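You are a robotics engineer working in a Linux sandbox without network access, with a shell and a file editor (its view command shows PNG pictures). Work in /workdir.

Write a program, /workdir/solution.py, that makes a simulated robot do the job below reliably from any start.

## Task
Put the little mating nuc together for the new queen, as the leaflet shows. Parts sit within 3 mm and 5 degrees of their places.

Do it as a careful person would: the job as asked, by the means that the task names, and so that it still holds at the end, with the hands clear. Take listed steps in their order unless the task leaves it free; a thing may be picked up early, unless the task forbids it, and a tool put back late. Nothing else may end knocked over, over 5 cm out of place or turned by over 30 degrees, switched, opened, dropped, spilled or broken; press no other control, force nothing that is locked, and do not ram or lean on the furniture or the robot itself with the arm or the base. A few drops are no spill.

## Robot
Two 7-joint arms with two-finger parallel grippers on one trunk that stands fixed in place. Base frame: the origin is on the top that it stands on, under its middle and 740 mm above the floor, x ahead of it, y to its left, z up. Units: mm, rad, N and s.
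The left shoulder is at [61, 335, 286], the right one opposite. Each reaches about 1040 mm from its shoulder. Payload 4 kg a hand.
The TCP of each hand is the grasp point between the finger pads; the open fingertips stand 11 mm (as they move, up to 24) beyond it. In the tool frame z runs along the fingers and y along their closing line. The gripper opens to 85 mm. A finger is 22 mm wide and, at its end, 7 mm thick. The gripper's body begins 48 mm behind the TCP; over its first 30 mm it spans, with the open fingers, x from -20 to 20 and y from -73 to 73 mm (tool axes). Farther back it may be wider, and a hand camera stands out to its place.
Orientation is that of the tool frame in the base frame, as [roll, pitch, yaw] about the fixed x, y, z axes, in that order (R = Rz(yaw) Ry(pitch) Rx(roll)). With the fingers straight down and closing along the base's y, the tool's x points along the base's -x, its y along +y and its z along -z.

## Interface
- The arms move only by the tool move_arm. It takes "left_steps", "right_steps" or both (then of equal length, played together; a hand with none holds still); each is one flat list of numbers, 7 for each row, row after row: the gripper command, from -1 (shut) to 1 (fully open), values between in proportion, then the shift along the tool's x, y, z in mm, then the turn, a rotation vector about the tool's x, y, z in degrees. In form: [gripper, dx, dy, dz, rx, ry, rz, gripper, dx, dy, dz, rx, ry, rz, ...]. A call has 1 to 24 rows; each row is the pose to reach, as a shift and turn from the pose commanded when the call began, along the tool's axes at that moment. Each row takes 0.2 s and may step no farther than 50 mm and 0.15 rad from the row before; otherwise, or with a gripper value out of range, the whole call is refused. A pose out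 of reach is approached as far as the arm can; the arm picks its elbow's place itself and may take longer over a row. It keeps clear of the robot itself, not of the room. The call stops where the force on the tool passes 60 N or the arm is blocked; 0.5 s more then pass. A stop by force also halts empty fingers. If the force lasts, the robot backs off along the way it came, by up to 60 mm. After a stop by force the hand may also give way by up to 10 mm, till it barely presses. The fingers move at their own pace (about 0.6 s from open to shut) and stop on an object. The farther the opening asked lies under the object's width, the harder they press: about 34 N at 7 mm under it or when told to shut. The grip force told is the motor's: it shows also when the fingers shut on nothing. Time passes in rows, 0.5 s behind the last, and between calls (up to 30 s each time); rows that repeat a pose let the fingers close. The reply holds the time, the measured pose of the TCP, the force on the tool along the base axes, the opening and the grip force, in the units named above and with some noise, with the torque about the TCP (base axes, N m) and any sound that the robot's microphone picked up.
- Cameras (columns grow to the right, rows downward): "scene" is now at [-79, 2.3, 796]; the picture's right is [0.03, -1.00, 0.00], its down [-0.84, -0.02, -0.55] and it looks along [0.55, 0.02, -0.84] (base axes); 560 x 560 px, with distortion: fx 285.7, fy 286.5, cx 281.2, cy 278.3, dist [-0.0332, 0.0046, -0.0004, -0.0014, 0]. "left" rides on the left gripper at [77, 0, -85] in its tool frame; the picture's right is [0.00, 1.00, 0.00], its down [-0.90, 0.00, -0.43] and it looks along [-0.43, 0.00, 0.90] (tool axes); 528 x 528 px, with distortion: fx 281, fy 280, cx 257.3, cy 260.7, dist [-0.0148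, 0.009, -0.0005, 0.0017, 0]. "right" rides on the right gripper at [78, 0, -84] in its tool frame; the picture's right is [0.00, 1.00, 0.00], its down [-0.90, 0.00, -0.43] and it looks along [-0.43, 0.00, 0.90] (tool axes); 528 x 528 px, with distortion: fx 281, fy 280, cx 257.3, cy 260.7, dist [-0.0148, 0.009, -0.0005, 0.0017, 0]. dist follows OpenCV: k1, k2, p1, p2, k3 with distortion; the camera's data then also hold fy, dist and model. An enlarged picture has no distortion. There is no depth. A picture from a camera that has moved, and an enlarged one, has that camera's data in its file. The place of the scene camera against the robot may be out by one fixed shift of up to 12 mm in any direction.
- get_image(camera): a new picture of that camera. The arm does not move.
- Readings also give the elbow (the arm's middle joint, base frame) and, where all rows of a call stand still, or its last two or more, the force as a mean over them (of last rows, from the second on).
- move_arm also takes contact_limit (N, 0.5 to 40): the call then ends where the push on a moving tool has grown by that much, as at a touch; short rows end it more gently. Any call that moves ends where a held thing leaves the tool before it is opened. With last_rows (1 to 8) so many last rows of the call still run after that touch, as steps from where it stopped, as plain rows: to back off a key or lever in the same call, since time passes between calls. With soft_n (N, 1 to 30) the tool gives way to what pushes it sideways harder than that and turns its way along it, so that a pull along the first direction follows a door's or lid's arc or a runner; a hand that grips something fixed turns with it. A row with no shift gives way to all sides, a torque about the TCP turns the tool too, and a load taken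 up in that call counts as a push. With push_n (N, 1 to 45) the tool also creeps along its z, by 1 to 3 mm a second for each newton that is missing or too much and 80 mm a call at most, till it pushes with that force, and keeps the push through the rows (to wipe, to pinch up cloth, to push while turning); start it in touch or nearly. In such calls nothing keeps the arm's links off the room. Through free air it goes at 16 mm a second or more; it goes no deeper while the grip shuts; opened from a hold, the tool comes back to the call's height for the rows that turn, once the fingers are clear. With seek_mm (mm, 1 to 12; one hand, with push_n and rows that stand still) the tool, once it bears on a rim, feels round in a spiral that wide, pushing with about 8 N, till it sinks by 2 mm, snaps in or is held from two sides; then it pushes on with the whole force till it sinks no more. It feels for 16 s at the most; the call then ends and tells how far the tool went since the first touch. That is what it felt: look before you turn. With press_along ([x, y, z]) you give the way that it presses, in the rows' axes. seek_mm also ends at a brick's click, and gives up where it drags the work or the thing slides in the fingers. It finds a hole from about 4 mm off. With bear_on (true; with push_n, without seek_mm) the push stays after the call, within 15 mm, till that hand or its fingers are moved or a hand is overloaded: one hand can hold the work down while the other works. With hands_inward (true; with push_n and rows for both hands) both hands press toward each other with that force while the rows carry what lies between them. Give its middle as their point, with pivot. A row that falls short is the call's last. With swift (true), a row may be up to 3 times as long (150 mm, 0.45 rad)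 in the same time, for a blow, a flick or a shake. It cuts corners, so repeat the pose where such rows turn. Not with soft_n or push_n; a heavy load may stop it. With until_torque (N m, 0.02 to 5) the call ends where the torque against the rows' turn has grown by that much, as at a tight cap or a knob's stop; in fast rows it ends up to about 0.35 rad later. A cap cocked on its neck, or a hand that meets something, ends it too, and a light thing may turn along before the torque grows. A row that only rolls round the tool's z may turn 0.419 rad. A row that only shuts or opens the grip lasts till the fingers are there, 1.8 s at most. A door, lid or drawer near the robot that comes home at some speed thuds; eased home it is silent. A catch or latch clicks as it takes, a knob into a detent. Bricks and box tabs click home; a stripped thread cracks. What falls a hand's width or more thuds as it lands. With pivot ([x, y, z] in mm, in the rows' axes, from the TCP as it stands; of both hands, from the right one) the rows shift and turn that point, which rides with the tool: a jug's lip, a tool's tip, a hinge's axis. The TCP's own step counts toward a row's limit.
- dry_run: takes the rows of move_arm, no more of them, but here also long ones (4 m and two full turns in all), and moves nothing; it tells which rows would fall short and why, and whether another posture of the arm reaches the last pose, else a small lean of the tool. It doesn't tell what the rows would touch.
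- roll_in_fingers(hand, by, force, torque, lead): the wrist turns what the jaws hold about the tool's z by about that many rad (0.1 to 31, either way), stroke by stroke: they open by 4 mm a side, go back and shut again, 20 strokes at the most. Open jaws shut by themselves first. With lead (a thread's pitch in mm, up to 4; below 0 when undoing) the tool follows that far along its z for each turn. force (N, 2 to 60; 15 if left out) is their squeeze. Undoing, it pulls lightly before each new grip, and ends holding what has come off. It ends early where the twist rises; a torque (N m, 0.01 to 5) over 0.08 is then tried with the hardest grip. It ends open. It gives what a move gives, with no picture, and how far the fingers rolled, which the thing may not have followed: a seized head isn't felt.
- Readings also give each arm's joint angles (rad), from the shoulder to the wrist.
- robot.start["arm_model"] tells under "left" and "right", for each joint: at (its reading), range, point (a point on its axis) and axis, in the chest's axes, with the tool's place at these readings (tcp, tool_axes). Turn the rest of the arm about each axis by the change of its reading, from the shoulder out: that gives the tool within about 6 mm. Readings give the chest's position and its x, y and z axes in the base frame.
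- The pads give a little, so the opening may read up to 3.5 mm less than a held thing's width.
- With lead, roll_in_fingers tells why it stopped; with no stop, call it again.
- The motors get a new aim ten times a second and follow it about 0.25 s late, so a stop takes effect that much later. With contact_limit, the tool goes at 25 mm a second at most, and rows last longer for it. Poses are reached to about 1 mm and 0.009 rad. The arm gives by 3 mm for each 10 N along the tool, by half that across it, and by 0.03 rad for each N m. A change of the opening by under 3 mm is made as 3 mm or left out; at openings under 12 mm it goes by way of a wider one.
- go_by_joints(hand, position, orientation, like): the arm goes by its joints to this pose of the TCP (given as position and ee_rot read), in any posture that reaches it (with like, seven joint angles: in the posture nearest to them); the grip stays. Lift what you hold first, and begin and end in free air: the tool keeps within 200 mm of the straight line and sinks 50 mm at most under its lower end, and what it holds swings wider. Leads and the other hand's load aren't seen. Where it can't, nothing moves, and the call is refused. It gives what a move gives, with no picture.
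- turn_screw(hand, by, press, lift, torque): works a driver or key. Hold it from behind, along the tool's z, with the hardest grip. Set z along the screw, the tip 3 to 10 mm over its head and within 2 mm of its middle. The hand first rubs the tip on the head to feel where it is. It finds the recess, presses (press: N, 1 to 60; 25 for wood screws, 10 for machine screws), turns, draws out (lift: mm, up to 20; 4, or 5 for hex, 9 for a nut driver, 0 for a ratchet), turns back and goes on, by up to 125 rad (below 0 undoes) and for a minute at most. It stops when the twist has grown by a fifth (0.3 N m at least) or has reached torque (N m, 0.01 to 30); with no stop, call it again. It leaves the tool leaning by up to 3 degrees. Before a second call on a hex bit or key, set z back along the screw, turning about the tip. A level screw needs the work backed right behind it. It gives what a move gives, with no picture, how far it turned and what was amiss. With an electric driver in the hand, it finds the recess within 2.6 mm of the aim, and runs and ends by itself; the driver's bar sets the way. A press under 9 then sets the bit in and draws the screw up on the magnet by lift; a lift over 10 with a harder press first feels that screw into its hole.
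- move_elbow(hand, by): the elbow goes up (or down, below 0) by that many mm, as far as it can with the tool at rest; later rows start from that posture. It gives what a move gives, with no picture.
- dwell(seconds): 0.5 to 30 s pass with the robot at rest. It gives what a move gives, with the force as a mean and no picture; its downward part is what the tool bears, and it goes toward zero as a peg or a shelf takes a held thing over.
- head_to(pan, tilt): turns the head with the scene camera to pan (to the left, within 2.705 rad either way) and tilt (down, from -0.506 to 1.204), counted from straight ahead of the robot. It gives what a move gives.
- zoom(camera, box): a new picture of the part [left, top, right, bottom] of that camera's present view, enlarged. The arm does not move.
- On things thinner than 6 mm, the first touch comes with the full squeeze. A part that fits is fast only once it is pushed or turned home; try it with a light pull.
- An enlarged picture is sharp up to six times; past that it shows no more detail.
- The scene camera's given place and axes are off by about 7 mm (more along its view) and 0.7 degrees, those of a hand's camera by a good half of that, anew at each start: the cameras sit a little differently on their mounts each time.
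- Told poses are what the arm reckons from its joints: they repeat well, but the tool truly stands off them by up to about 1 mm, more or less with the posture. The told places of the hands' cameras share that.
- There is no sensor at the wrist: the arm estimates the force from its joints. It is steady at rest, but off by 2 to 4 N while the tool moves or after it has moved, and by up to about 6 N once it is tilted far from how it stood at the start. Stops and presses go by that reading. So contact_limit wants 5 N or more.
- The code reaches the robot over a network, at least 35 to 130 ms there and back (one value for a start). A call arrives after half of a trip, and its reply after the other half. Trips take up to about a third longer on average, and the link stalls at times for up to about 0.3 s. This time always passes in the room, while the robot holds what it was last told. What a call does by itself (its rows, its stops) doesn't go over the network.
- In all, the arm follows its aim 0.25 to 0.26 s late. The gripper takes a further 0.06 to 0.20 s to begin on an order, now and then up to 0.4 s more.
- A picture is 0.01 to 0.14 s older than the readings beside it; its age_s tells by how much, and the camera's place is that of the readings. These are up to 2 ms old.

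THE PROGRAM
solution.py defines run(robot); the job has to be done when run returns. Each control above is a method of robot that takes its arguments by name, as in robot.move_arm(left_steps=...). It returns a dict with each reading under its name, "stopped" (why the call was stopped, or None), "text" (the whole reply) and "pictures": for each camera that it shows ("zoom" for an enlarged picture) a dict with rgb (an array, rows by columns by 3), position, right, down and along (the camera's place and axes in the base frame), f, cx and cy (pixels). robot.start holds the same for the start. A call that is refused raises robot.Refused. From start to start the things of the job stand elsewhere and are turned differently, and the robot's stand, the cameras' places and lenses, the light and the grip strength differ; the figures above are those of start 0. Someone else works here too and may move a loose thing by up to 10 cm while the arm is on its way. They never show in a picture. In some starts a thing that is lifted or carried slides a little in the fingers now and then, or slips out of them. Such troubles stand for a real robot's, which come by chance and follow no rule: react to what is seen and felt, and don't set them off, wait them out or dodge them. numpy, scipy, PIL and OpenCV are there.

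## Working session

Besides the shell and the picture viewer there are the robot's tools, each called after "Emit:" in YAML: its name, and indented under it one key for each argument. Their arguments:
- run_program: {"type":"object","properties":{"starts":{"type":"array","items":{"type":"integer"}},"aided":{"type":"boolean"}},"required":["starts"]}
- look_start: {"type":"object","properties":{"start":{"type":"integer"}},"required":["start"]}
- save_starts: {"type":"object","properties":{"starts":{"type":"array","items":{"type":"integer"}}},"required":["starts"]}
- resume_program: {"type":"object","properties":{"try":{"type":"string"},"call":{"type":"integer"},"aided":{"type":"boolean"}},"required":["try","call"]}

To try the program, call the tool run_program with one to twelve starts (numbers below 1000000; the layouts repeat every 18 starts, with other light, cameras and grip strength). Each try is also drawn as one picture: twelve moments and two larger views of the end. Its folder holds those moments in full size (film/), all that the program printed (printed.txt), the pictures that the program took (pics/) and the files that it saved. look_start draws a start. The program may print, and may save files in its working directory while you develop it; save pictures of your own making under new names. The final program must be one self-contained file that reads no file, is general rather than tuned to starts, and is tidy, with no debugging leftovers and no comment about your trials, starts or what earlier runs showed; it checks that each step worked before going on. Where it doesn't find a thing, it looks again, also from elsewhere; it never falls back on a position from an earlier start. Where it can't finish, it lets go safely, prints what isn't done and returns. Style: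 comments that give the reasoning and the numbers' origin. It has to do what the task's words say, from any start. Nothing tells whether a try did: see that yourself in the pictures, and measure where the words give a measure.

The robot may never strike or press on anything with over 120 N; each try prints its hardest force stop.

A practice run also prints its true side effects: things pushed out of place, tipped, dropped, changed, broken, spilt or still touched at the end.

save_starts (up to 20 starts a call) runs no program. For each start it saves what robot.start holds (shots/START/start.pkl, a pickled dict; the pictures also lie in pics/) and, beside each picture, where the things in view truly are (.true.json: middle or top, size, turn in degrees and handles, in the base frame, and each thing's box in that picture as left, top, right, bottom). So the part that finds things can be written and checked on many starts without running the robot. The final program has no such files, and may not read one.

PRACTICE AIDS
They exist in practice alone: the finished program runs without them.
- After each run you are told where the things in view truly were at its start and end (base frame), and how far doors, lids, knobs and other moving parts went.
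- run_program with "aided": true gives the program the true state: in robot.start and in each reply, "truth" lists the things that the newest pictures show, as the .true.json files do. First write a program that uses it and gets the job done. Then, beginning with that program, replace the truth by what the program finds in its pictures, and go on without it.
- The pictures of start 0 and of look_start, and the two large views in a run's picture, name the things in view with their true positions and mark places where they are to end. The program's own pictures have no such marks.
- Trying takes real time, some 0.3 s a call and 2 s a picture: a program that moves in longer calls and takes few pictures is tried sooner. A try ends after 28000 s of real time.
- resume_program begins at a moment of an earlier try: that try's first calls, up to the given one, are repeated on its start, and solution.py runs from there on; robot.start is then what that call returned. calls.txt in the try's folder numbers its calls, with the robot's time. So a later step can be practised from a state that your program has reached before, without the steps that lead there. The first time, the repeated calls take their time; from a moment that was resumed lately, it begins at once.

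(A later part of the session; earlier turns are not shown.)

```bash
cd /workdir && cat src/c_view.py src/d_find.py
```

```text
# ---------------------------------------------------------------- pictures, and fitting shapes to their edges

class Thing:
    """A shape and its pose: in the base frame, or in that of its holder, which is a hand's name or another thing."""

    def __init__(self, shape, T=None, holder=None, slack=0):
        self.shape, self.T, self.holder = shape, T, holder
        self.slack = slack  # extra room to keep from it, where its pose is known only roughly

    @property
    def held(self):
        return isinstance(self.holder, str)

    def frame(self, tools=None):
        return tools[self.holder] if self.held else np.eye(4) if self.holder is None else self.holder.T

    def place(self, tools=None):
        return self.frame(tools) @ self.T


class Camera:
    """What is learnt about a camera: how it sits on its mount against what is told, and how it shows the mat."""

    def __init__(self, name):
        self.name, self.mount, self.cast = name, np.eye(4), np.array([-0.08, -0.04, 0], np.float32)


def sample(image, pixels):
    pixels = pixels.astype(np.float32)
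    return cv2.remap(image, pixels[..., 0], pixels[..., 1], cv2.INTER_LINEAR, borderMode=cv2.BORDER_CONSTANT)


def likeness(tints, numbers):
    """How much like the numbered colours these tints are, from 0 to 1."""
    u, v, spread_u, spread_v, low, high = np.moveaxis(COLOUR_TABLE[numbers], -1, 0)
    level = tints[..., 2]
    off = ((tints[..., 0] - u) / spread_u) ** 2 + ((tints[..., 1] - v) / spread_v) ** 2
    off += ((level - np.clip(level, low, high)) / 0.1) ** 2
    return 1 / (1 + (off / 4) ** 2)


def covered(eye, points, things, tools, balls=None, inset=0.15):
    """Which points (base frame) do these things and balls hide from the eye?"""
    way = points - eye

    def passes(centres, radii):
        nearest = np.clip(way @ (centres - eye).T / np.sum(way * way, 1)[:, None], 0, 1)[..., None] * way[:, None]
        return np.any(np.linalg.norm(nearest - (centres - eye), axis=2) < radii, axis=1)

    hidden = np.zeros(len(points), bool) if balls is None else passes(balls[:, :3], balls[:, 3])
    for thing in things:
        T = thing.place(tools)
        maybe = ~hidden & passes(apply(T, thing.shape.middle[None]), thing.shape.radius)
        if maybe.any() and not thing.shape.clear:
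            hidden[maybe] = thing.shape.hides(apply(inv(T), eye), apply(inv(T), points[maybe]), inset)
    return hidden


class View:
    """A picture without distortion, with the hands' poses, their openings and the arms (as balls) at that time."""

    def __init__(self, picture, camera, tools=None, openings=None, balls=None):
        self.camera, self.tools, self.openings, self.balls = camera, tools or {}, openings, balls
        self.f, self.centre = picture["f"], np.array([picture["cx"], picture["cy"]]) - 0.5  # told from a pixel's corner
        self.rgb = np.ascontiguousarray(picture["rgb"])
        if "dist" in picture:
            K = np.array([[self.f, 0, self.centre[0]], [0, picture["fy"], self.centre[1]], [0, 0, 1]])
            square = K.copy()
            square[1, 1] = self.f
            self.rgb = cv2.undistort(self.rgb, K, np.array(picture["dist"], float), None, square)
        axes = np.array([picture["right"], picture["down"], picture["along"]]).T
        self.told = pose(picture["position"], Rotation.from_matrix(axes).as_matrix())
        self.size = np.array(self.rgb.shape[1::-1])

    @property
    def T(self):
        return self.told @ self.camera.mount

    def project(self, points):
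        T = self.T
        local = (points - T[:3, 3]) @ T[:3, :3]
        depth = np.maximum(local[..., 2], 1.0)
        return self.centre + self.f * local[..., :2] / depth[..., None], depth

    def contains(self, pixels):
        return np.all((pixels > 2) & (pixels < self.size - 3), axis=-1)

    def rays(self, pixels):
        local = np.concatenate([(pixels - self.centre) / self.f, np.ones(np.shape(pixels)[:-1] + (1,))], -1)
        return unit(local @ self.T[:3, :3].T)

    @cached_property
    def smooth(self):
        return cv2.GaussianBlur(self.rgb.astype(np.float32), (0, 0), 0.8)

    @cached_property
    def slopes(self):
        """Colour change per pixel, to the right and downward."""
        return cv2.Sobel(self.smooth, -1, 1, 0, scale=1 / 8), cv2.Sobel(self.smooth, -1, 0, 1, scale=1 / 8)

    def tints(self, pixels=None):
        """The colours at these pixels (or at all), in the terms of COLOURS."""
        level = np.log((self.smooth if pixels is None else sample(self.smooth, pixels)) + 8)
        return level @ np.array([[1, 0, 1 / 3], [-1, -1, 1 / 3], [0, 1, 1 / 3]], np.float32) - self.camera.cast

    def grippers(self):
        return [Thing(gripper_shape(round(self.openings[h]), h != self.camera.name), T) for h, T in self.tools.items()]

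    def hidden(self, thing, points, things):
        """Which of a thing's points lie behind one of these things or the robot? The grippers are taken 1 mm larger,
        so that their edges are not mistaken for a part's."""
        eye = self.T[:3, 3]
        if thing.shape is PADS:
            return np.full(len(points), thing.holder != self.camera.name)
        return (covered(eye, points, things, self.tools, self.balls)
                | covered(eye, points, self.grippers(), self.tools, inset=-1.0))

    def outline(self, thing, others):
        """Numbers of the thing's edge samples that this picture can show."""
        edges, T = thing.shape.edges, thing.place(self.tools)
        eye = apply(inv(T), self.T[:3, 3])
        to_eye = unit(eye - edges["points"])
        a, b = np.sum(to_eye * edges["n1"], 1), np.sum(to_eye * edges["n2"], 1)
        shown = (a * b < 0) | (edges["crease"] & (np.minimum(a, b) > 0))
        shown &= np.abs(np.sum(to_eye * edges["along"], 1)) < 0.97
        points = apply(T, edges["points"])
        if thing.shape.clear:  # against the pale nuc a clear sheet's border doesn't show; its holes and its knob do
            border = np.abs(edges["points"][:, :2] / thing.shape.high[:2]).max(1) > 0.99
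            bodies = [t for t in others if t.shape is BODY]
            shown &= ~(border & covered(self.T[:3, 3], 3 * points - 2 * self.T[:3, 3], bodies, self.tools, inset=-2))
        numbers = np.flatnonzero(shown & self.contains(self.project(points)[0]))
        hidden = self.hidden(thing, points[numbers], list(others)) | thing.shape.hides(eye, edges["points"][numbers])
        return numbers[~hidden]

    def skin_tints(self, thing, others):
        """The tints at the thing's visible skin samples, and the colours that belong there."""
        skin, T = thing.shape.skin, thing.place(self.tools)
        eye = apply(inv(T), self.T[:3, 3])
        points = apply(T, skin["points"])
        pixels = self.project(points)[0]
        facing = np.sum(skin["normals"] * unit(eye - skin["points"]), 1) > 0.15
        numbers = np.flatnonzero(facing & self.contains(pixels))
        numbers = numbers[::len(numbers) // 400 + 1]
        hidden = self.hidden(thing, points[numbers], others) | thing.shape.hides(eye, skin["points"][numbers])
        numbers = numbers[~hidden]
        if not len(numbers):
            return np.zeros((0, 3)), numbers
        return self.tints(pixels[numbers, None])[:, 0], skin["colour"][numbers]


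class Match:
    """For each visible edge sample of a thing: the picture's four strongest edges that run beside it."""

    def __init__(self, view, thing, others, reach):
        self.view, self.thing = view, thing
        self.numbers = view.outline(thing, others)
        self.count = len(self.numbers)
        if not self.count:
            return
        edges, T = thing.shape.edges, thing.place(view.tools)
        self.points = edges["points"][self.numbers]
        world = apply(T, self.points)
        self.pixels, depth = view.project(world)
        along = unit(view.project(world + edges["along"][self.numbers] @ T[:3, :3].T)[0] - self.pixels)
        self.across = along[:, ::-1] * (1, -1)
        self.mm = depth / view.f
        half = int(np.clip(reach / np.median(self.mm), 3, 60)) + 1
        line = self.pixels[:, None] + np.arange(-half, half + 1)[None, :, None] * self.across[:, None]
        gx, gy = (sum(sample(g, line + k * along[:, None]) for k in (-1.5, 0, 1.5)) / 3 for g in view.slopes)
        cx, cy = self.across.T[:, :, None, None].astype(np.float32)
        strength = np.linalg.norm(gx * cx + gy * cy, axis=2)
        slanted = np.linalg.norm(gy * cx - gx * cy, axis=2)
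        before, here, after = strength[:, :-2], strength[:, 1:-1], strength[:, 2:]
        peaks = np.where((here >= before) & (here > after) & (slanted[:, 1:-1] < 0.6 * here), here, 0)
        peaks /= sample(view.smooth, line[:, 1:-1]).mean(2) + 25  # so that shade hides no edge
        best = np.argsort(-peaks, axis=1)[:, :4]
        before, here, after, peaks = (np.take_along_axis(a, best, 1) for a in (before, here, after, peaks))
        self.found = best + 1 - half + np.clip((after - before) / (2 * (2 * here - before - after) + 1e-9), -1, 1)
        # A slope of 0.012 a pixel is the grain of the pictures; from about 0.05 on an edge is beyond doubt.
        self.trust = np.clip((peaks - 0.012) / 0.04, 0, 1) * (0.6 + 0.4 * peaks / (peaks[:, :1] + 1e-9))
        self.trust *= 0.1 + 0.9 * self.right_colours(T, depth)

    def right_colours(self, T, depth):
        """An edge counts where the part's colour lies on the part's side, and not beyond its outline."""
        view, shape = self.view, self.thing.shape
        eye, sides = view.T[:3, 3], (2, -2)
        ends = [eye + view.rays(self.pixels + k * self.across) * 3 * depth[:, None] for k in sides]
        wanted = [shape.colour_on(apply(inv(T), eye), apply(inv(T), e))[:, None] for e in ends]
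        tints = [view.tints(self.pixels[:, None] + (self.found + k)[..., None] * self.across[:, None]) for k in sides]
        right = np.ones_like(self.found)
        for mine, opposite, tint, beyond in zip(wanted, wanted[::-1], tints, tints[::-1]):
            if shape.clear:  # a clear sheet lightens whatever lies behind it
                right *= np.where((mine == COLOUR_NUMBER["clear"]) & (opposite < 0), 0.3 + 0.7 * (
                    (tint[..., 2] > beyond[..., 2]) | (beyond[..., 2] > 5.1)), 1)
                continue
            outside = np.where(opposite < 0, 1, 1 - 0.6 * likeness(tint, opposite))
            right *= np.where(mine < 0, outside, 0.15 + 0.85 * likeness(tint, mine))
        return right

    def misses(self, spread):
        """For each sample: mm from the model's edge to the likeliest edge of the picture, and its weight."""
        pixels = self.view.project(apply(self.thing.place(self.view.tools), self.points))[0]
        miss = (self.found - np.sum((pixels - self.pixels) * self.across, 1)[:, None]) * self.mm[:, None]
        spread = np.maximum(spread, 0.8 * self.mm)[:, None]
        weight = self.trust * np.exp(-0.5 * (miss / spread) ** 2)
        pick = np.arange(self.count), weight.argmax(1)
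        return miss[pick], weight[pick]

    def gradients(self):
        """How the misses shrink with a step of the thing, and with a step of the camera on its mount."""
        view, thing = self.view, self.thing
        T, C = thing.place(view.tools), view.T
        world = apply(T, self.points)
        local = (world - C[:3, 3]) @ C[:3, :3]
        g = np.c_[self.across, -np.sum(self.across * local[:, :2], 1) / local[:, 2]]
        of_camera = -np.c_[g, np.cross(local, g)]
        parent = thing.frame(view.tools)[:3, :3]
        g, lever = g @ C[:3, :3].T @ parent, (world - apply(T, thing.shape.middle)) @ parent
        return np.c_[g, np.cross(lever, g)], of_camera


def fit(views, things, others=(), reaches=(6, 3, 1.5), priors=None, cameras=()):
    """Move the things, and the given cameras on their mounts, till the shapes' edges lie on the pictures' edges.

    reaches: how far off (mm) edges are sought, round by round. priors: for a thing, the pose that is expected and six
    standard deviations (mm and rad, about its middle).
    """
    priors = priors or {}
    size = 6 * (len(things) + len(cameras))
    middles = [pose(t.shape.middle) for t in things]
    for reach in reaches:
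        matches = [(i, Match(view, thing, [t for t in (*things, *others) if t is not thing], reach))
                   for view in views for i, thing in enumerate(things)]
        for spread in reach * np.array([0.6, 0.45, 0.3, 0.2]):
            H, b = np.zeros((size, size)), np.zeros(size)
            for i, match in matches:
                if not match.count:
                    continue
                miss, weight = match.misses(spread)
                J = np.zeros((match.count, size))
                J[:, 6 * i:6 * i + 6], of_camera = match.gradients()
                if match.view.camera in cameras:
                    k = 6 * (len(things) + cameras.index(match.view.camera))
                    J[:, k:k + 6] = of_camera
                # Neighbouring samples err together, so each counts for less than its own precision.
                weight = weight / (0.3 + 2 * match.mm + spread) ** 2
                H += J.T @ (J * weight[:, None])
                b += J.T @ (weight * miss)
            pulls = [(step_between(t.T @ m, priors[t][0] @ m), priors[t][1]) if t in priors
                     else (np.zeros(6), [10] * 3 + [0.2] * 3) for t, m in zip(things, middles)]
            # The task tells how far off the cameras are: about 4 mm and 0.4 degrees, the scene camera more.
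            pulls += [(step_between(c.mount, np.eye(4)), np.repeat((12, 0.012) if c.name == "scene" else (6, 0.005), 3))
                      for c in cameras]
            for i, (pull, sigma) in enumerate(pulls):
                block = np.arange(6 * i, 6 * i + 6)
                H[block, block] += 1 / np.square(sigma)
                b[block] += pull / np.square(sigma)
            steps = np.linalg.solve(H, b).reshape(-1, 6)
            for thing, middle, step in zip(things, middles, steps):
                thing.T = nudged(thing.T @ middle, step) @ inv(middle)
            for camera, step in zip(cameras, steps[len(things):]):
                camera.mount = camera.mount @ pose(step[:3], rot(step[3:]))


def agreement(views, thing, others=(), within=0.8):
    """How well the pictures bear a thing out, from 0 to 1: the share of its edge that is found (within so many mm)
    times the share of its skin that has the right colour. Ten samples' worth of doubt is added to each."""
    others = [t for t in others if t is not thing]
    matches = [Match(view, thing, others, 2 * within) for view in views]
    found = np.concatenate([m.misses(within)[1] for m in matches if m.count] + [np.zeros(10)])
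    like = np.concatenate([likeness(*view.skin_tints(thing, others)) for view in views] + [np.full(10, 0.5)])
    return found.mean() * like.mean()


# ---------------------------------------------------------------- searching pictures for a shape

def painted(view, things):
    """What these things and the robot put into every second pixel of a picture: distances and colour numbers."""
    rays = view.rays(np.stack(np.meshgrid(*(np.arange(0, n, 2) for n in view.size)), -1)).astype(np.float32)
    depth, colour = np.full(rays.shape[:2], np.inf, np.float32), np.full(rays.shape[:2], -1)
    for thing in [t for t in things if not t.shape.clear] + view.grippers():
        T = thing.place(view.tools)
        eye = apply(inv(T), view.T[:3, 3])
        for solid in thing.shape.solids:
            pixels = view.project(apply(T, solid.corners))[0] / 2
            (x0, y0), (x1, y1) = np.clip([pixels.min(0), pixels.max(0) + 2], 0, 9999).astype(int)
            rate = rays[y0:y1, x0:x1] @ (T[:3, :3] @ solid.normals.T).astype(np.float32) + 1e-9
            cross = (solid.offsets - solid.normals @ eye).astype(np.float32) / rate
            enter = np.where(rate < 0, cross, 0).max(-1)
            hit = (enter < np.where(rate > 0, cross, np.inf).min(-1)) & (enter < depth[y0:y1, x0:x1])
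            depth[y0:y1, x0:x1][hit] = enter[hit]
            colour[y0:y1, x0:x1][hit] = COLOUR_NUMBER.get(solid.colour, -1)
    for *centre, radius in () if view.balls is None else view.balls:
        way = centre - view.T[:3, 3]
        depth[rays @ way > np.sqrt(max(way @ way - radius ** 2, 0))] = 0
    return rays, depth, colour


class Clues:
    """How much each pixel of a picture speaks for or against a shape's colours, given the things already known."""

    def __init__(self, view, shape, known):
        self.view, self.shape = view, shape
        self.rays, self.depth, colour = painted(view, known)
        tints = view.tints()[::2, ::2]
        explained = np.where(colour == COLOUR_NUMBER["paper"], 1, likeness(tints, colour) * (colour >= 0))
        explained = cv2.dilate(explained.astype(np.float32), np.ones((2, 2)))
        self.colours, self.layer = np.unique(shape.spots[1], return_inverse=True)
        like = np.stack([likeness(tints, c) for c in self.colours])
        self.gain, self.loss = like * (1 - 0.9 * explained) * (self.depth > 100), 0.5 * (1 - like)
        self.any_gain = self.gain.max(0)

    def cells(self, pixels):
        x, y = np.moveaxis(np.clip(pixels / 2 + 0.5, 0, np.array(self.depth.shape[::-1]) - 1).astype(int), -1, 0)
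        return y, x

    def scores(self, R, p):
        """For many poses at once: the share of the shape's picture with the right colour, less that with a wrong one.
        Where the colour goes on beyond the outline, it belongs to something larger and counts less."""
        view, (points, _, shares) = self.view, self.shape.spots
        eye = view.T[:3, 3]
        way = np.einsum("nij,ni->nj", R, eye - p) - self.shape.middle
        world = points @ R.transpose(0, 2, 1) + p[:, None]
        pixels = view.project(world)[0]
        y, x = self.cells(pixels)
        open_ = view.contains(pixels) & (np.linalg.norm(world - eye, axis=2) < self.depth[y, x] + 8)
        weight = shares[np.argmax(way @ DIRECTIONS.T, 1)] * open_
        rim = view.project(self.shape.hull @ R.transpose(0, 2, 1) + p[:, None])[0]
        rim = rim[np.arange(len(p))[:, None], np.argmax(rim @ COMPASS.T, 1)]
        around = np.concatenate([rim, (rim + np.roll(rim, 1, 1)) / 2], 1)
        around += unit(around - around.mean(1, keepdims=True)) * (2 + 6 * view.f / np.linalg.norm(way, axis=1))[:, None, None]
        beyond = self.any_gain[self.cells(around)].mean(1)
        return (np.sum(weight * self.gain[self.layer, y, x], 1) * (1 - beyond)
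                - np.sum(weight * self.loss[self.layer, y, x], 1))

    def guesses(self, R, heights):
        """Places for the shape in these turns and at these heights that put a spot of it on a pixel of its colour."""
        points, _, shares = self.shape.spots
        spot = RANDOM.choice(len(points), len(R), p=shares.sum(0, float) / shares.sum(dtype=float))
        rays = np.zeros((len(R), 3))
        for layer, gain in enumerate(self.gain):
            chance = (cv2.blur(gain, (2, 2)) ** 3 * (self.rays[..., 2] < -0.25)).ravel().astype(float) + 1e-12
            some = self.layer[spot] == layer
            rays[some] = self.rays.reshape(-1, 3)[RANDOM.choice(len(chance), some.sum(), p=chance / chance.sum())]
        lever, eye = np.einsum("nij,nj->ni", R, points[spot]), self.view.T[:3, 3]
        return eye + rays * ((heights + lever[:, 2] - eye[2]) / np.minimum(rays[:, 2], -0.1))[:, None] - lever


COMPASS = np.array([(np.cos(a), np.sin(a)) for a in np.arange(8) * np.pi / 4])


def search(shape, views, known, stands_on=None, near=None, around=130, wanted=6):
    """The likeliest rough poses of a shape: upright on a top of a given height, or else in any turn.

    Guesses from the pixels of its colours climb in random steps; a guess that lies flat on the mat stays flat.
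    """
    clues = [Clues(view, shape, known) for view in views]

    def lowest(R):
        return (shape.hull @ R.transpose(0, 2, 1))[..., 2].min(1)

    def score(R, p):
        middle = p + R @ shape.middle
        fair = (p[:, 2] + lowest(R) > -3) & (np.abs(middle[:, :2] - (450, 0)) < (550, 800)).all(1)  # within reach
        if near is not None:
            fair &= np.linalg.norm(middle[:, :2] - near[:2], axis=1) < around + shape.radius
        return np.where(fair, sum(c.scores(R, p) for c in clues), -9)

    def distinct(R, p, scores, count, mm, degrees):
        middles, taken, free = p + R @ shape.middle, [], np.ones(len(p), bool)
        while len(taken) < count and free.any():
            i = np.flatnonzero(free)[scores[free].argmax()]
            taken.append(i)
            free &= ((np.linalg.norm(middles - middles[i], axis=1) > mm)
                     | (np.sum(R * R[i], (1, 2)) < 1 + 2 * np.cos(np.radians(degrees))))
        return np.array(taken)

    count = 4000
    kind = RANDOM.integers(0, 3 if stands_on is None else 1, count)  # upright, lying, or anyhow
    R = np.where((kind == 1)[:, None, None], shape.rests[RANDOM.integers(0, len(shape.rests), count)], np.eye(3))
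    R = Rotation.from_euler("z", RANDOM.uniform(0, 2 * np.pi, (count, 1))).as_matrix() @ R
    flat = kind < 2
    R[~flat] = Rotation.random(np.sum(~flat), RANDOM).as_matrix()
    flat &= (RANDOM.random(count) < 0.7) | (stands_on is not None)
    heights = (MAT if stands_on is None else stands_on) + ~flat * 110 * RANDOM.random(count) ** 3 - lowest(R)
    p = np.vstack([c.guesses(R[k], heights[k]) for c, k in zip(clues, np.array_split(np.arange(count), len(clues)))])
    scores = score(R, p)
    for keep, size in zip((100, 80, 60, 50, 40, 30, 24, 20, 16, 14, 12, 12), np.geomspace(0.3, 0.02, 12)):
        best = distinct(R, p, scores, keep, 0.4 * shape.radius, 35)
        parents = np.repeat(best, 800 // keep)
        R, p, flat = R[parents], p[parents], flat[parents]
        steps = RANDOM.normal(0, size, (len(p), 6)) * RANDOM.uniform(0.2, 1.3, (len(p), 2)).repeat(3, 1)
        steps[flat, 2:5], steps[::800 // keep] = 0, 0
        middles = p + R @ shape.middle + steps[:, :3] * 0.7 * shape.radius
        R = Rotation.from_rotvec(1.5 * steps[:, 3:]).as_matrix() @ R
        p = middles - R @ shape.middle
        scores = score(R, p)
    return [pose(p[i], R[i]) for i in distinct(R, p, scores, wanted, 0.4 * shape.radius, 35)]


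def balance(view, things=()):
    """Learn a camera's colour cast from the mat: from where it is known to lie, else from the commonest dark grey."""
    rays, _, colour = painted(view, things)
    tints = view.tints()[::2, ::2]
    if things:
        tints = tints[colour == COLOUR_NUMBER["mat"]]
    else:
        ground = view.T[:2, 3] + rays[..., :2] * (view.T[2, 3] / np.maximum(-rays[..., 2:], 0.01))
        tints = tints[(np.abs(ground - (500, 0)) < (250, 400)).all(-1)]
    tints = tints[(np.abs(tints - (0, 0, 4.5)) < (0.15, 0.15, 0.4)).all(1), :2]
    if len(tints) > 200:
        some = tints[::len(tints) // 200]
        close = np.linalg.norm(some[:, None] - some, axis=2) < 0.025
        view.camera.cast[:2] += some[close[close.sum(1).argmax()]].mean(0)


def search_board(view):
    """The two ways round in which the board's rectangle covers the most grey mat and the least bare wood."""
    best = -np.inf, None
    grid = np.stack([*np.meshgrid(np.arange(-800, 800, 5), np.arange(-600, 600, 5)), np.full((240, 320), MAT)], -1)
    middle = shift(450)
    tints = view.tints(view.project(apply(middle, grid))[0])
    evidence = (likeness(tints, COLOUR_NUMBER["mat"]) - (tints[..., 0] - tints[..., 1] > 0.35)).astype(np.float32)
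    for degrees in range(180):
        T = turn(EZ, degrees)
        turned = sample(evidence, (apply(T, grid)[..., :2] - grid[0, 0, :2]) / 5)
        cover = cv2.blur(turned, (846 // 5, 306 // 5), borderType=cv2.BORDER_CONSTANT)
        if cover.max() > best[0]:
            best = cover.max(), middle @ T @ shift(*grid.reshape(-1, 3)[cover.argmax(), :2])
    return [best[1], best[1] @ turn(EZ, 180)]


def gap_between(thing, others):
    """The narrowest gap from a resting thing to the others and the table; below 0 where it would reach into one."""
    points = apply(thing.T, thing.shape.probes)
    gaps = [points[:, 2].min()]
    for other in others:
        if other is not thing and other.holder is not thing and not other.held:
            T = other.place()
            gaps.append(other.shape.distance(apply(inv(T), points)).min())
            gaps.append(thing.shape.distance(apply(inv(thing.T) @ T, other.shape.probes)).min())
    return min(gaps)


def standing(T, give=1.0):
    """A prior for fit: the thing stands level at this pose's height, give or take so many mm."""
    return shift(*T[:3, 3]) @ turn(EZ, heading(T)), [50, 50, give, 0.003, 0.003, 0.5]


def best_of(thing, poses, views, others, reaches=(8, 4, 2, 1.2), within=0.8, prior=None):
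    """Fit the thing from each of these poses and leave it at the best; the results as (score, pose), best first."""
    results = []
    for thing.T in poses:
        fit(views, [thing], others, reaches, prior and {thing: prior(thing.T)})
        score = agreement(views, thing, others, within)
        if prior is None:  # a resting thing neither floats nor sinks into another
            score /= 1 + (gap_between(thing, others) / (5 * within)) ** 4
        results.append((score, thing.T))
    results.sort(key=lambda result: -result[0])
    thing.T = results[0][1]
    return results
```

```bash
cd /workdir && cat src/e_arm.py src/f_grips.py src/g_cell.py
```

```text
# ---------------------------------------------------------------- the arms

DOWN = pose(R=np.diag([-1.0, 1.0, -1.0]))  # fingers straight down


class Trouble(Exception):
    """A step did not work out as planned."""


def rows_between(A, B, long_way=False, mm=45, degrees=8):
    """Poses from A to B in steps that one row may make. The fingers swing the short way and roll either way."""
    across = np.cross(A[:3, 2], B[:3, 2])
    swing = unit(across) * np.arctan2(np.linalg.norm(across), A[:3, 2] @ B[:3, 2])
    roll = np.radians(heading(inv(pose(R=rot(swing)) @ A) @ B))
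    if long_way:
        roll -= np.copysign(2 * np.pi, roll)
    count = int(max(apart(A, B) / mm, np.degrees(np.hypot(roll, np.linalg.norm(swing))) / degrees)) + 1
    return [pose(A[:3, 3] + k * (B[:3, 3] - A[:3, 3]), rot(k * swing) @ A[:3, :3] @ rot(k * roll * EZ))
            for k in np.arange(1, count + 1) / count]


def raised(T, by):
    return shift(z=by) @ T


class Arm:
    """One arm: its joints' geometry, its camera, its last readings and the opening that it was last asked for."""

    def __init__(self, name, start):
        self.name, self.side = name, 1 if name == "left" else -1
        model, chest = start["arm_model"][name], pose(start["chest position"], np.transpose(start["chest axes"]))
        self.zero, self.range = np.array(model["at"]), np.array(model["range"])
        self.points, self.axes = apply(chest, model["point"]), unit(model["axis"] @ chest[:3, :3].T)
        self.tool = chest @ pose(model["tcp"], Rotation.from_matrix(np.transpose(model["tool_axes"])).as_matrix())
        self.read(start)
        self.asked, self.camera = 85, Camera(name)
        self.eye = inv(self.T) @ View(start["pictures"][name], self.camera).told
        # Home is out to the arm's side, above the leaflet's height, with all joints near the middle of their ranges.
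        q = np.array([-0.2 * self.side, 0.3, 0, 1.4, 0, 1.4, 0])
        T = shift(440, 420 * self.side, 350) @ turn(EZ, heading(self.chain(q)[0] @ DOWN)) @ DOWN
        self.home = self.parked = T, self.follow(q, rows_between(self.chain(q)[0], T))[-1]

    def read(self, reply):
        position, turned, force, joints, self.opening = (
            reply[f"{self.name}_{key}"] for key in ("position", "ee_rot", "force", "joint angles", "opening"))
        self.T = pose(position, Rotation.from_euler("xyz", turned).as_matrix())
        self.force, self.q = np.array(force), np.array(joints)

    def chain(self, q):
        """The tool's pose at these joint angles, and a point and the axis of each joint."""
        R, p, points, axes = np.eye(3), np.zeros(3), [], []
        for point, axis, by in zip(self.points, self.axes, q - self.zero):
            points.append(R @ point + p)
            axes.append(R @ axis)
            R = R @ rot(axis * by)
            p = points[-1] - R @ point
        return pose(p, R) @ self.tool, np.array(points), np.array(axes)

    def balls(self, q):
        """The links as a string of balls (x, y, z, radius), from the foot to the gripper."""
        points = self.chain(q)[1]
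        stations = [points[0] * (1, 1, 0), points[1], points[3], points[5], points[6]]
        centres = np.vstack([np.linspace(a, b, n) for a, b, n in zip(stations, stations[1:], (5, 8, 6, 4))])
        return np.c_[centres, np.full(len(centres), 58)]

    def might_reach(self, T):
        """A quick test: the wrist lies 310 mm behind the TCP, and the elbow lets it be 245 to 730 mm off the shoulder."""
        return 290 < np.linalg.norm(apply(T, (0, 0, -310)) - self.points[1]) < 715

    def pulled_in(self, T):
        """The pose, drawn level toward the shoulder as far as it needs to be within reach."""
        *level, up = apply(T, (0, 0, -310)) - self.points[1]
        excess = np.linalg.norm(level) - np.sqrt(max(700 ** 2 - up ** 2, 0))
        return shift(*(-unit(level) * max(excess, 0))) @ T

    def follow(self, q, rows):
        """The joints at each row, as the arm takes the least joint motion; None if one would come near its limit."""
        course = []
        low, high = np.minimum(self.range[:, 0] + 0.15, q), np.maximum(self.range[:, 1] - 0.15, q)
        low[3] = min(0.35, q[3])  # a stretched elbow makes the other joints race
        for row in rows:
            for _ in range(2):
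                T, points, axes = self.chain(q)
                J = np.vstack([np.cross(axes, T[:3, 3] - points).T / 300, axes.T])
                miss = np.append((row[:3, 3] - T[:3, 3]) / 300, cv2.Rodrigues(row[:3, :3] @ T[:3, :3].T)[0])
                step = J.T @ np.linalg.solve(J @ J.T + 1e-4 * np.eye(6), miss)
                q = q + step
                if np.abs(step).max() > 0.5:
                    return None
            if np.any(q < low - 0.02) or np.any(q > high + 0.02):
                return None
            course.append(q)
        return course


# ---------------------------------------------------------------- ways to hold the parts, and their places in the nuc

class Grip:
    """The tool's pose in a part's frame, the width between the pads, and how much the grip is disliked."""

    def __init__(self, T, width, cost):
        self.T, self.width, self.cost = T, width, cost


def grips(anchors, closing, width, approaches, beyond, leans=(0,), cost=0.0, skews=(0,)):
    """Grips with the fingertips so far beyond an anchor, leaning about the closing line, the camera on either side.
    A skew leans the hand toward one finger, to keep it off a wall; friction holds the part askew between the pads."""
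    found = []
    for anchor, approach, lean, skew, side in itertools.product(anchors, approaches, leans, skews, (1, -1)):
        y, z = side * unit(closing), apply(turn(closing, lean), approach)
        depth = beyond + width / 2 * abs(np.sin(np.radians(skew))) - fingertip(width)
        T = pose(anchor, np.c_[np.cross(y, z), y, z]) @ turn(EX, skew) @ shift(z=depth)
        found.append(Grip(T, width, cost + abs(lean) / 25 + abs(skew) / 5))
    return found


def round_grips(anchor, width, approach, beyond, leans, cost=0.0):
    return [grip for a in np.radians(range(0, 180, 30))
            for grip in grips([anchor], (np.cos(a), np.sin(a), 0), width, [approach], beyond, leans, cost)]


SLIGHT, WIDE = (0, 12, -12, 25, -25), (0, 20, -20, 40, -40)
ANY = (0, 22, -22, 45, -45, 67, -67, 90, -90)

# The bars are held by their top 8 mm only: deeper, the fingers' links would meet the nuc's ledge or the next part.
# The costly grips serve to take up a part that lies on its side, for the other hand to take it over.
FRAME_GRIPS = (grips([(0, 0, 74)], EX, 12, [-EZ], 4, SLIGHT)
               + grips([(0, y, 74) for y in (-30, 30)], EX, 12, [-EZ], 4, WIDE, 3)
               + grips([(0, y, 39) for y in (-28, 0, 28)], EZ, 78, [EX, -EX], 2.5, SLIGHT, 4)
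               + grips([(0, y, 72) for y in (-61, 61)], EZ, 12, [EX, -EX], 3, (0,), 6)
               + grips([(0, 45, 30)], EX, 8, [-EY], 4, WIDE, 4) + grips([(0, -45, 30)], EX, 8, [EY], 4, WIDE, 4)
               + grips([(0, 0, 4)], EX, 8, [EZ], 4, WIDE, 4))
EXCLUDER_GRIPS = (grips([(0, 0, 81)], EX, 12, [-EZ], 4, SLIGHT)
                  + grips([(0, y, 81) for y in (-20, 20)], EX, 12, [-EZ], 4, WIDE, 3)
                  + grips([(2.3, y, 80) for y in (-20, 20)], EZ, 10, [-EX], 0, (0,), 6)
                  + grips([(-2.3, y, 80) for y in (-20, 20)], EZ, 10, [EX], 0, (0,), 6)
                  + grips([(0, 48, 35)], EX, 3, [-EY], 8, WIDE, 4) + grips([(0, -48, 35)], EX, 3, [EY], 8, WIDE, 4)
                  + grips([(0, 0, 5)], EX, 3, [EZ], 8, WIDE, 4))
FEEDER_GRIPS = (grips([(0, 0, 68)], EY, 12, [-EZ], 9, SLIGHT)
                + grips([(0, y, 66) for y in (-28, 28)], EX, 56, [-EZ], 6, WIDE, 4))
SLIDE_GRIPS = (grips([(0, -15.5, 67)], EX, 14, [apply(turn(EX, 10), -EZ)], 5, (0, -10, 15, 35, 55, 80))
               + grips([(0, 0, z) for z in (18, 30, 36, 42, 54)], EX, 48, [EY, -EY], 4, WIDE, 2, (0, 8, -8))
               + grips([(0, 0, 6)], EX, 48, [EZ], 8, WIDE, 2)
               + grips([(x, 0, 37) for x in (-12, 12)], EZ, 74, [EY, -EY], 3, SLIGHT, 4)
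               + grips([(18, 0, 25)], EY, 3, [-EX], 8, WIDE, 2) + grips([(-18, 0, 25)], EY, 3, [EX], 8, WIDE, 2)
               + grips([(0, 0, 6)], EY, 3, [EZ], 8, WIDE, 2))
for slide_grip in SLIDE_GRIPS[:12]:  # from the knob's side, the camera sees the slide's foot and the channel
    slide_grip.cost += 3 * (slide_grip.T[0, 1] > 0)
CROWN_GRIPS = round_grips((20, 0, 11), 15, -EZ, 5, SLIGHT[:3])
for crown_grip in CROWN_GRIPS:  # from over the near end, the camera sees three of the clear board's edges
    crown_grip.cost += 1.5 * (1 - crown_grip.T[0, 0])
PLUG_GRIPS = (round_grips((0, 0, 27), 24, -EZ, 5, (0,)) + round_grips((0, 0, 28.5), 24, -EZ, 4, (22, -22))
              + round_grips((0, 0, 31), 24, -EZ, 3.5, (42, -42), 6) + round_grips((0, 0, 6), 15, EZ, 3, ANY, 3)
              + grips([(0, 0, 16.5)], EZ, 33, [EY, -EY], 4, WIDE, 4))
CORK_GRIPS = (round_grips((0, 0, 16), 34, -EZ, 4, ANY) + round_grips((0, 0, 4), 24, EZ, 3, SLIGHT[:3], 3)
              + grips([(0, 0, 11)], EZ, 22, [EY, -EY], 4, WIDE, 4))
ROOF_GRIPS = grips([(0, 0, 44)], EY, 16, [-EZ], 7, SLIGHT)


class Part(Thing):
    """A part and what is to become of it.

    seat: its origin in the body's frame when it is in. turns: the headings in which it fits there. stops: offsets from
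    the seat at which it is looked at on its way in; the second is 7 mm above where it first has to fit. nudges: the
    directions in which that fit is tight. homes: its poses in the board's racks. key: the height in the part at which
    it has to fit. push: the force (N) with which it may be pushed home; tapered ends need more to centre themselves.
    """

    def __init__(self, name, shape, grips_=(), seat=None, turns=(), stops=(), nudges=(), homes=(), key=0, push=8):
        super().__init__(shape)
        self.name, self.grips, self.nudges, self.homes = name, grips_, nudges, homes
        self.key, self.push = key * EZ, push
        self.seats = [pose(seat) @ turn(EZ, degrees) for degrees in turns]
        self.stops = [np.array(stop if np.ndim(stop) else (0, 0, stop), float) for stop in stops]
        self.round = len(turns) > 2
        self.grip = None  # by which it is held
        self.anchor = None  # its pose in the fingers when it was last seen to have moved there
        self.views = []  # close pictures of it where it lies now
        self.sure = False  # is its pose known well enough to reach for it?
        self.last = None  # where it was lost from sight


def list_steps():
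    """The leaflet's steps in their order; within a step the order is free."""
    both, any_way = (0, 180), range(0, 360, 30)
    slides = [Part(name, shape, SLIDE_GRIPS, (x, -70.3, 8), (0,), [(0, -3, 115), 48, 32], [EY, EX],
                   [shift(rack, -115, MAT) @ turn(EZ, a) for a in both])
              for name, shape, x, rack in (("vent slide", GREEN, CHANNEL, -20), ("entrance slide", RED, -CHANNEL, -95))]
    return [
        [Part("queen excluder", EXCLUDER, EXCLUDER_GRIPS, (GROOVE, 0, 12), both, [118, 94, 79, 62], [EX, EY],
              [shift(-349, -75, MAT)])],
        [Part("feeder", FEEDER, FEEDER_GRIPS, (63.1, 0, 12), both, [118, 94, 74], [EY, EX])],
        [Part("comb frame", FRAME, FRAME_GRIPS, (x, 0, 19), both, [110, 29, 17], [EY], [shift(rack, -75, MAT)], key=66)
         for x, rack in zip(NOTCHES, (-175, -233, -291))],
        slides,
        [Part("crown board", CROWN, CROWN_GRIPS, (0, 0, 99), (0,), [55, 15], [EY, EX],
              [shift(275, -88, 19) @ turn(EZ, a) for a in both])],
        [Part("cork", CORK, CORK_GRIPS, (FEED_HOLE, 0, 93), any_way, [45, 16], [EX, EY], [shift(118, -120, 22)],
              push=14),
         Part("cell plug", PLUG, PLUG_GRIPS, (CELL_HOLE, 0, 82.5), any_way, [55, 26], [EX, EY], [shift(50, -120, 11)],
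              push=14)],
        [Part("roof", ROOF, ROOF_GRIPS, (0, 0, 97), both, [55, 18], [EY, EX])],
    ]


# ---------------------------------------------------------------- moving and looking

RELEASE = 5  # mm by which the jaws open to let go in the nuc; there is no room for more beside the end frames


def lean(T):
    """Degrees by which a tool's fingers point off straight down."""
    return 180 - tilt(T)


def backed(T, by):
    return T @ shift(z=-by)


def unturned(goal, T, key):
    """The goal in the orientation of T if that is near enough, with the key point (tool frame) kept in its place.

    The wrist's joints stick within 0.009 rad, so asking for a smaller turn only shakes the tool about.
    """
    return goal if angle(T, goal) > 0.6 else pose(apply(goal, key) - T[:3, :3] @ key, T[:3, :3])


class Cell:
    """The robot among the things on the table: it knows where they are, moves clear of them and looks at them."""

    def __init__(self, robot):
        self.robot = robot
        self.arms = {name: Arm(name, robot.start) for name in ("left", "right")}
        self.scene = Camera("scene")
        self.board, self.leaflet, self.body = Thing(BOARD), Thing(LEAFLET, slack=25), Part("nuc body", BODY)
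        self.steps = list_steps()
        self.parts = [part for step in self.steps for part in step]
        self.mast = Thing(MAST, np.eye(4))

    def other(self, arm):
        return self.arms["left" if arm.name == "right" else "right"]

    def tools(self):
        return {name: arm.T for name, arm in self.arms.items()}

    def things(self, *but):
        """All things whose poses are known, but these."""
        return [t for t in (self.board, self.leaflet, self.body, *self.parts)
                if t.T is not None and t not in but and not (self.body in but and t.holder is self.body)]

    def load(self, arm):
        return next((part for part in self.parts if part.holder == arm.name), None)

    # ---- room

    def gap(self, T, opening, obstacles, load=None):
        """The narrowest gap, up to 40 mm, from a gripper at T and its load (a thing in the tool frame) to the table
        and the obstacles."""
        points, room = gripper_probes(round(opening))
        if load is not None:
            points = np.vstack([points, apply(load.T, load.shape.probes)])
            room = np.append(room, np.zeros(len(load.shape.probes)))
        gap = min(40, (points @ T[2, :3] + T[2, 3] - room).min())
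        for thing in obstacles:
            shape, relative = thing.shape, inv(thing.place(self.tools())) @ T
            reach = np.maximum(shape.high - shape.middle, 0) + 45 + thing.slack
            if np.any(np.abs(apply(relative, (0, 0, -50)) - shape.middle) > reach + 200):
                continue
            local = apply(relative, points)
            near = np.all(np.abs(local - shape.middle) < reach, 1)
            if near.any():
                gap = min(gap, (shape.distance(local[near]) - room[near]).min() - thing.slack)
                if gap < 15 and shape.radius < 100:  # a thin part could slip between the gripper's probes
                    gap = min(gap, gripper_shape(round(opening)).distance(apply(inv(relative), shape.probes)).min())
        return gap

    def obstacles(self, arm, *but):
        """What this arm has to keep clear of: the things, the mast and the other hand."""
        other = self.other(arm)
        return self.things(self.load(arm), *but) + [self.mast, Thing(gripper_shape(round(other.opening)), other.T)]

    def links_clear(self, arm, q):
        mine, theirs = arm.balls(q)[6:, :3], self.other(arm).balls(self.other(arm).q)[:, :3]
        mine = np.vstack([mine, apply(arm.chain(q)[0], [(60, 0, -110), (0, 0, -90)])])
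        return (np.linalg.norm(mine[:, None] - theirs, axis=2).min() > 125 and mine[:-2, 2].min() > 130
                and (self.leaflet.T is None or LEAFLET.distance(apply(inv(self.leaflet.T), mine[:-2])).min() > 70))

    def route(self, arm, goal, start=None, q=None, load=None, but=None, opening=None):
        """Rows to the goal through free air, and the joints there; None if there is no way.

        The straight way is tried first, then ways up, over and down, each with the wrist rolling either way round.
        """
        start, q, load = (arm.T, arm.q, self.load(arm)) if start is None else (start, q, load)
        obstacles, opening = self.obstacles(arm, but), min(opening or arm.asked or arm.opening, 85)
        points = gripper_probes(round(opening))[0]
        if load is not None:
            points = np.vstack([points, apply(load.T, load.shape.corners)])
        ends = (start, goal)
        lows = [apply(T, points)[:, 2].min() for T in ends]
        near = [min(12, self.gap(T, opening, obstacles, load) - 1.5) for T in ends]
        # What isn't modelled, or has been moved unseen, is 116 mm high at most; the leaflet is 265 mm high.
        for height in (0, 135, 200, 310)[int(min(lows) < 125 and apart(start, goal) > 130):]:
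            up, over = (arm.pulled_in(raised(T, height - low)) if low < height else T for T, low in zip(ends, lows))
            for long_way in (False, True):
                legs = [rows_between(start, up) + [up] if up is not start else [], rows_between(up, over, long_way),
                        [over] + rows_between(over, goal) if over is not goal else []]
                wanted = np.repeat([near[0], 12 if height else min(near), near[1]], [len(leg) for leg in legs])
                rows = sum(legs, [])
                course = arm.follow(q, rows)
                if course is None:
                    continue
                halves = [nudged(A, step_between(A, B) / 2) for A, B in zip([start] + rows, rows)]
                wanted = np.minimum(wanted, np.maximum(min(near), [min(apart(T, E) for E in ends) / 4 for T in halves]))
                if (all(self.gap(T, opening, obstacles, load) >= w for *pair, w in zip(rows, halves, wanted) for T in pair)
                        and all(self.links_clear(arm, joints) for joints in course[::-2])):
                    return rows, course[-1]
        return None

    @contextmanager
    def imagined(self, arm, T, q):
        """For planning: as if the arm stood so."""
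        real = arm.T, arm.q
        arm.T, arm.q = T, q
        try:
            yield
        finally:
            arm.T, arm.q = real

    # ---- moves

    def take_in(self, reply):
        for arm in self.arms.values():
            arm.read(reply)
            part = self.load(arm)
            if part is not None and arm.asked == 0 and arm.opening < max(part.grip.width - 5, 0.5):
                part.last, arm.asked = apply(arm.T @ part.T, part.shape.middle), part.grip.width + RELEASE
                part.T, part.holder, part.sure = None, None, False
                raise Trouble(f"the {part.name} has left the fingers")

    def play(self, arm, rows, then_open=None, **options):
        """Run the tool through these poses, and in the last set another opening if one is given.
        Tells why the robot stopped early, or None."""
        for first in range(0, len(rows), 20):  # 20 rows turn by less than half a turn
            moves = [inv(arm.T) @ row for row in rows[first:first + 20]]
            steps = [float(x) for M in moves for x in (arm.asked / 42.5 - 1, *M[:3, 3], *np.degrees(rotvec(M)))]
            if then_open and first + 20 >= len(rows):
                arm.asked, steps[-7] = then_open, then_open / 42.5 - 1
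            reply = self.robot.move_arm(**{f"{arm.name}_steps": steps}, **options)
            self.take_in(reply)
            if reply["stopped"]:
                return reply["stopped"]
        return None

    def jaws(self, arm, opening):
        arm.asked = min(opening, 85)
        self.play(arm, [arm.T])

    def feel_to(self, arm, goal, force=7, mm=5, start=None):
        """A slow straight move that ends at a touch; tells whether it got there. If the tool is not quite at the
        given start, the first row brings it onto the line."""
        return self.play(arm, rows_between(arm.T if start is None else start, goal, mm=mm), contact_limit=force) is None

    def travel(self, arm, goal, rows=None):
        if rows is None:
            rows = (self.route(arm, goal) or [None])[0]
        if rows is None:
            raise Trouble(f"the {arm.name} hand has no free way")
        stopped = self.play(arm, rows)
        if stopped or apart(arm.T, goal) > 12 or angle(arm.T, goal) > 3:
            raise Trouble(f"the {arm.name} hand did not arrive: {stopped or 'it fell short'}")

    def park(self, arm, tidy=False):
        """Put the hand out of the way. Tidy, or with its joints wound up: into the home posture too."""
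        home, q = arm.home
        if apart(arm.T, home) > 20:
            roll = heading(pose(R=Rotation.align_vectors([-EZ], [arm.T[:3, 2]])[0].as_matrix()) @ arm.T @ DOWN)
            for more in (0, 60, -60, 120, -120, 180):
                goal = pose(home[:3, 3]) @ turn(EZ, roll + more) @ DOWN
                way = self.route(arm, goal)
                if way:
                    self.travel(arm, goal, way[0])
                    break
            else:
                self.play(arm, rows_between(arm.T, arm.pulled_in(raised(arm.T, max(0, 370 - arm.T[2, 3])))))
                tidy = True
        wound_up = np.abs(arm.q[[0, 2, 4]]).max() > 1.7 or arm.q[[1, 5]].min() < 0
        if tidy or (wound_up and self.load(arm) is None):
            turned = Rotation.from_matrix(home[:3, :3]).as_euler("xyz")
            self.take_in(self.robot.go_by_joints(hand=arm.name, position=home[:3, 3].tolist(),
                                                 orientation=turned.tolist(), like=q.tolist()))
        arm.parked = arm.T, arm.q

    def plan_or_tidy(self, arm, plan, *arguments):
        """Make a plan for an arm; if there is one only from the home posture, go there first."""
        found = plan(arm, *arguments)
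        if not found:
            with self.imagined(arm, *arm.home):
                hopeful = plan(arm, *arguments)
            if hopeful:
                self.park(arm, tidy=True)
                found = plan(arm, *arguments)
        return found

    # ---- looks

    def look(self, arm, target=None, radius=None):
        """A picture from a hand's camera (or with None from the scene camera), enlarged round a target if given."""
        camera = arm.camera if arm else self.scene
        first = self.robot.start["pictures"][camera.name]
        size = len(first["rgb"])
        centre, half = np.full(2, size / 2), size / 2
        if target is not None:
            T = (arm.T @ arm.eye if arm else View(first, camera).told) @ camera.mount
            *across, depth = apply(inv(T), target)
            half = np.clip(radius * first["f"] / max(depth, 1), size / 12, size / 2)
            centre = np.clip((first["cx"], first["cy"]) + first["f"] * np.array(across) / max(depth, 1), half, size - half)
        picture = self.robot.zoom(camera=camera.name, box=[*map(float, centre - half), *map(float, centre + half)])
        balls = np.vstack([a.balls(a.q)[:None if a is not arm else -4] for a in self.arms.values()])
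        openings = {name: a.opening for name, a in self.arms.items()}
        view = View(picture["pictures"]["zoom"], camera, self.tools(), openings, balls)
        if arm:  # the joints' readings place the camera more truly than the picture's data do
            view.told = arm.T @ arm.eye
        return view

    def go_and_see(self, arm, points, earlier=(), slants=(35,), distances=(220, 300), subjects=(), room=15):
        """Bring the hand's camera to where it sees these points well, from another side than the earlier views."""
        target, options = (points.min(0) + points.max(0)) / 2, []
        for azimuth, slant, distance in itertools.product(range(0, 360, 30), slants, distances):
            # The target is put 13.5 degrees off the tool's axis, where the fingers hide the least around it.
            T = turn(EZ, azimuth) @ turn(EY, 13.5 - slant) @ DOWN
            sight = apply(T @ turn(EY, -13.5), EZ)
            T[:3, 3] = target - distance * sight - T[:3, :3] @ arm.eye[:3, 3]
            alike = max([unit(target - view.T[:3, 3]) @ sight for view in earlier], default=0)
            if arm.might_reach(T):
                options.append((apart(arm.T, T) / 400 + angle(arm.T, T) / 150 + 12 * max(alike - 0.65, 0)
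                                + (distance - distances[0]) / 100 + abs(slant - slants[0]) / 30 + RANDOM.random() / 3, T))
        obstacles, other, good = self.obstacles(arm), self.other(arm), []
        if self.gap(arm.T, 85, obstacles) > 15:  # open fingers hide less
            arm.asked = 85
        for cost, T in sorted(options, key=lambda option: option[0]):
            if len(good) < 14 and self.gap(T, arm.asked, obstacles) > room:
                hidden = covered(apply(T, arm.eye[:3, 3]), points, [t for t in obstacles if t not in subjects],
                                 self.tools(), other.balls(other.q))
                good.append((cost + 5 * hidden.mean(), T))
        for _, T in sorted(good, key=lambda option: option[0]):
            way = self.route(arm, T)
            if way:
                return self.travel(arm, T, way[0])
        raise Trouble(f"the {arm.name} hand finds no place to look from")

    def free_arm_for(self, point):
        """The empty hand that is nearer to a point; the other one makes room."""
        arm = min((a for a in self.arms.values() if self.load(a) is None),
                  key=lambda a: np.linalg.norm(a.points[1] - point) + np.linalg.norm(a.T[:3, 3] - point) / 4)
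        self.park(self.other(arm))
        return arm
```

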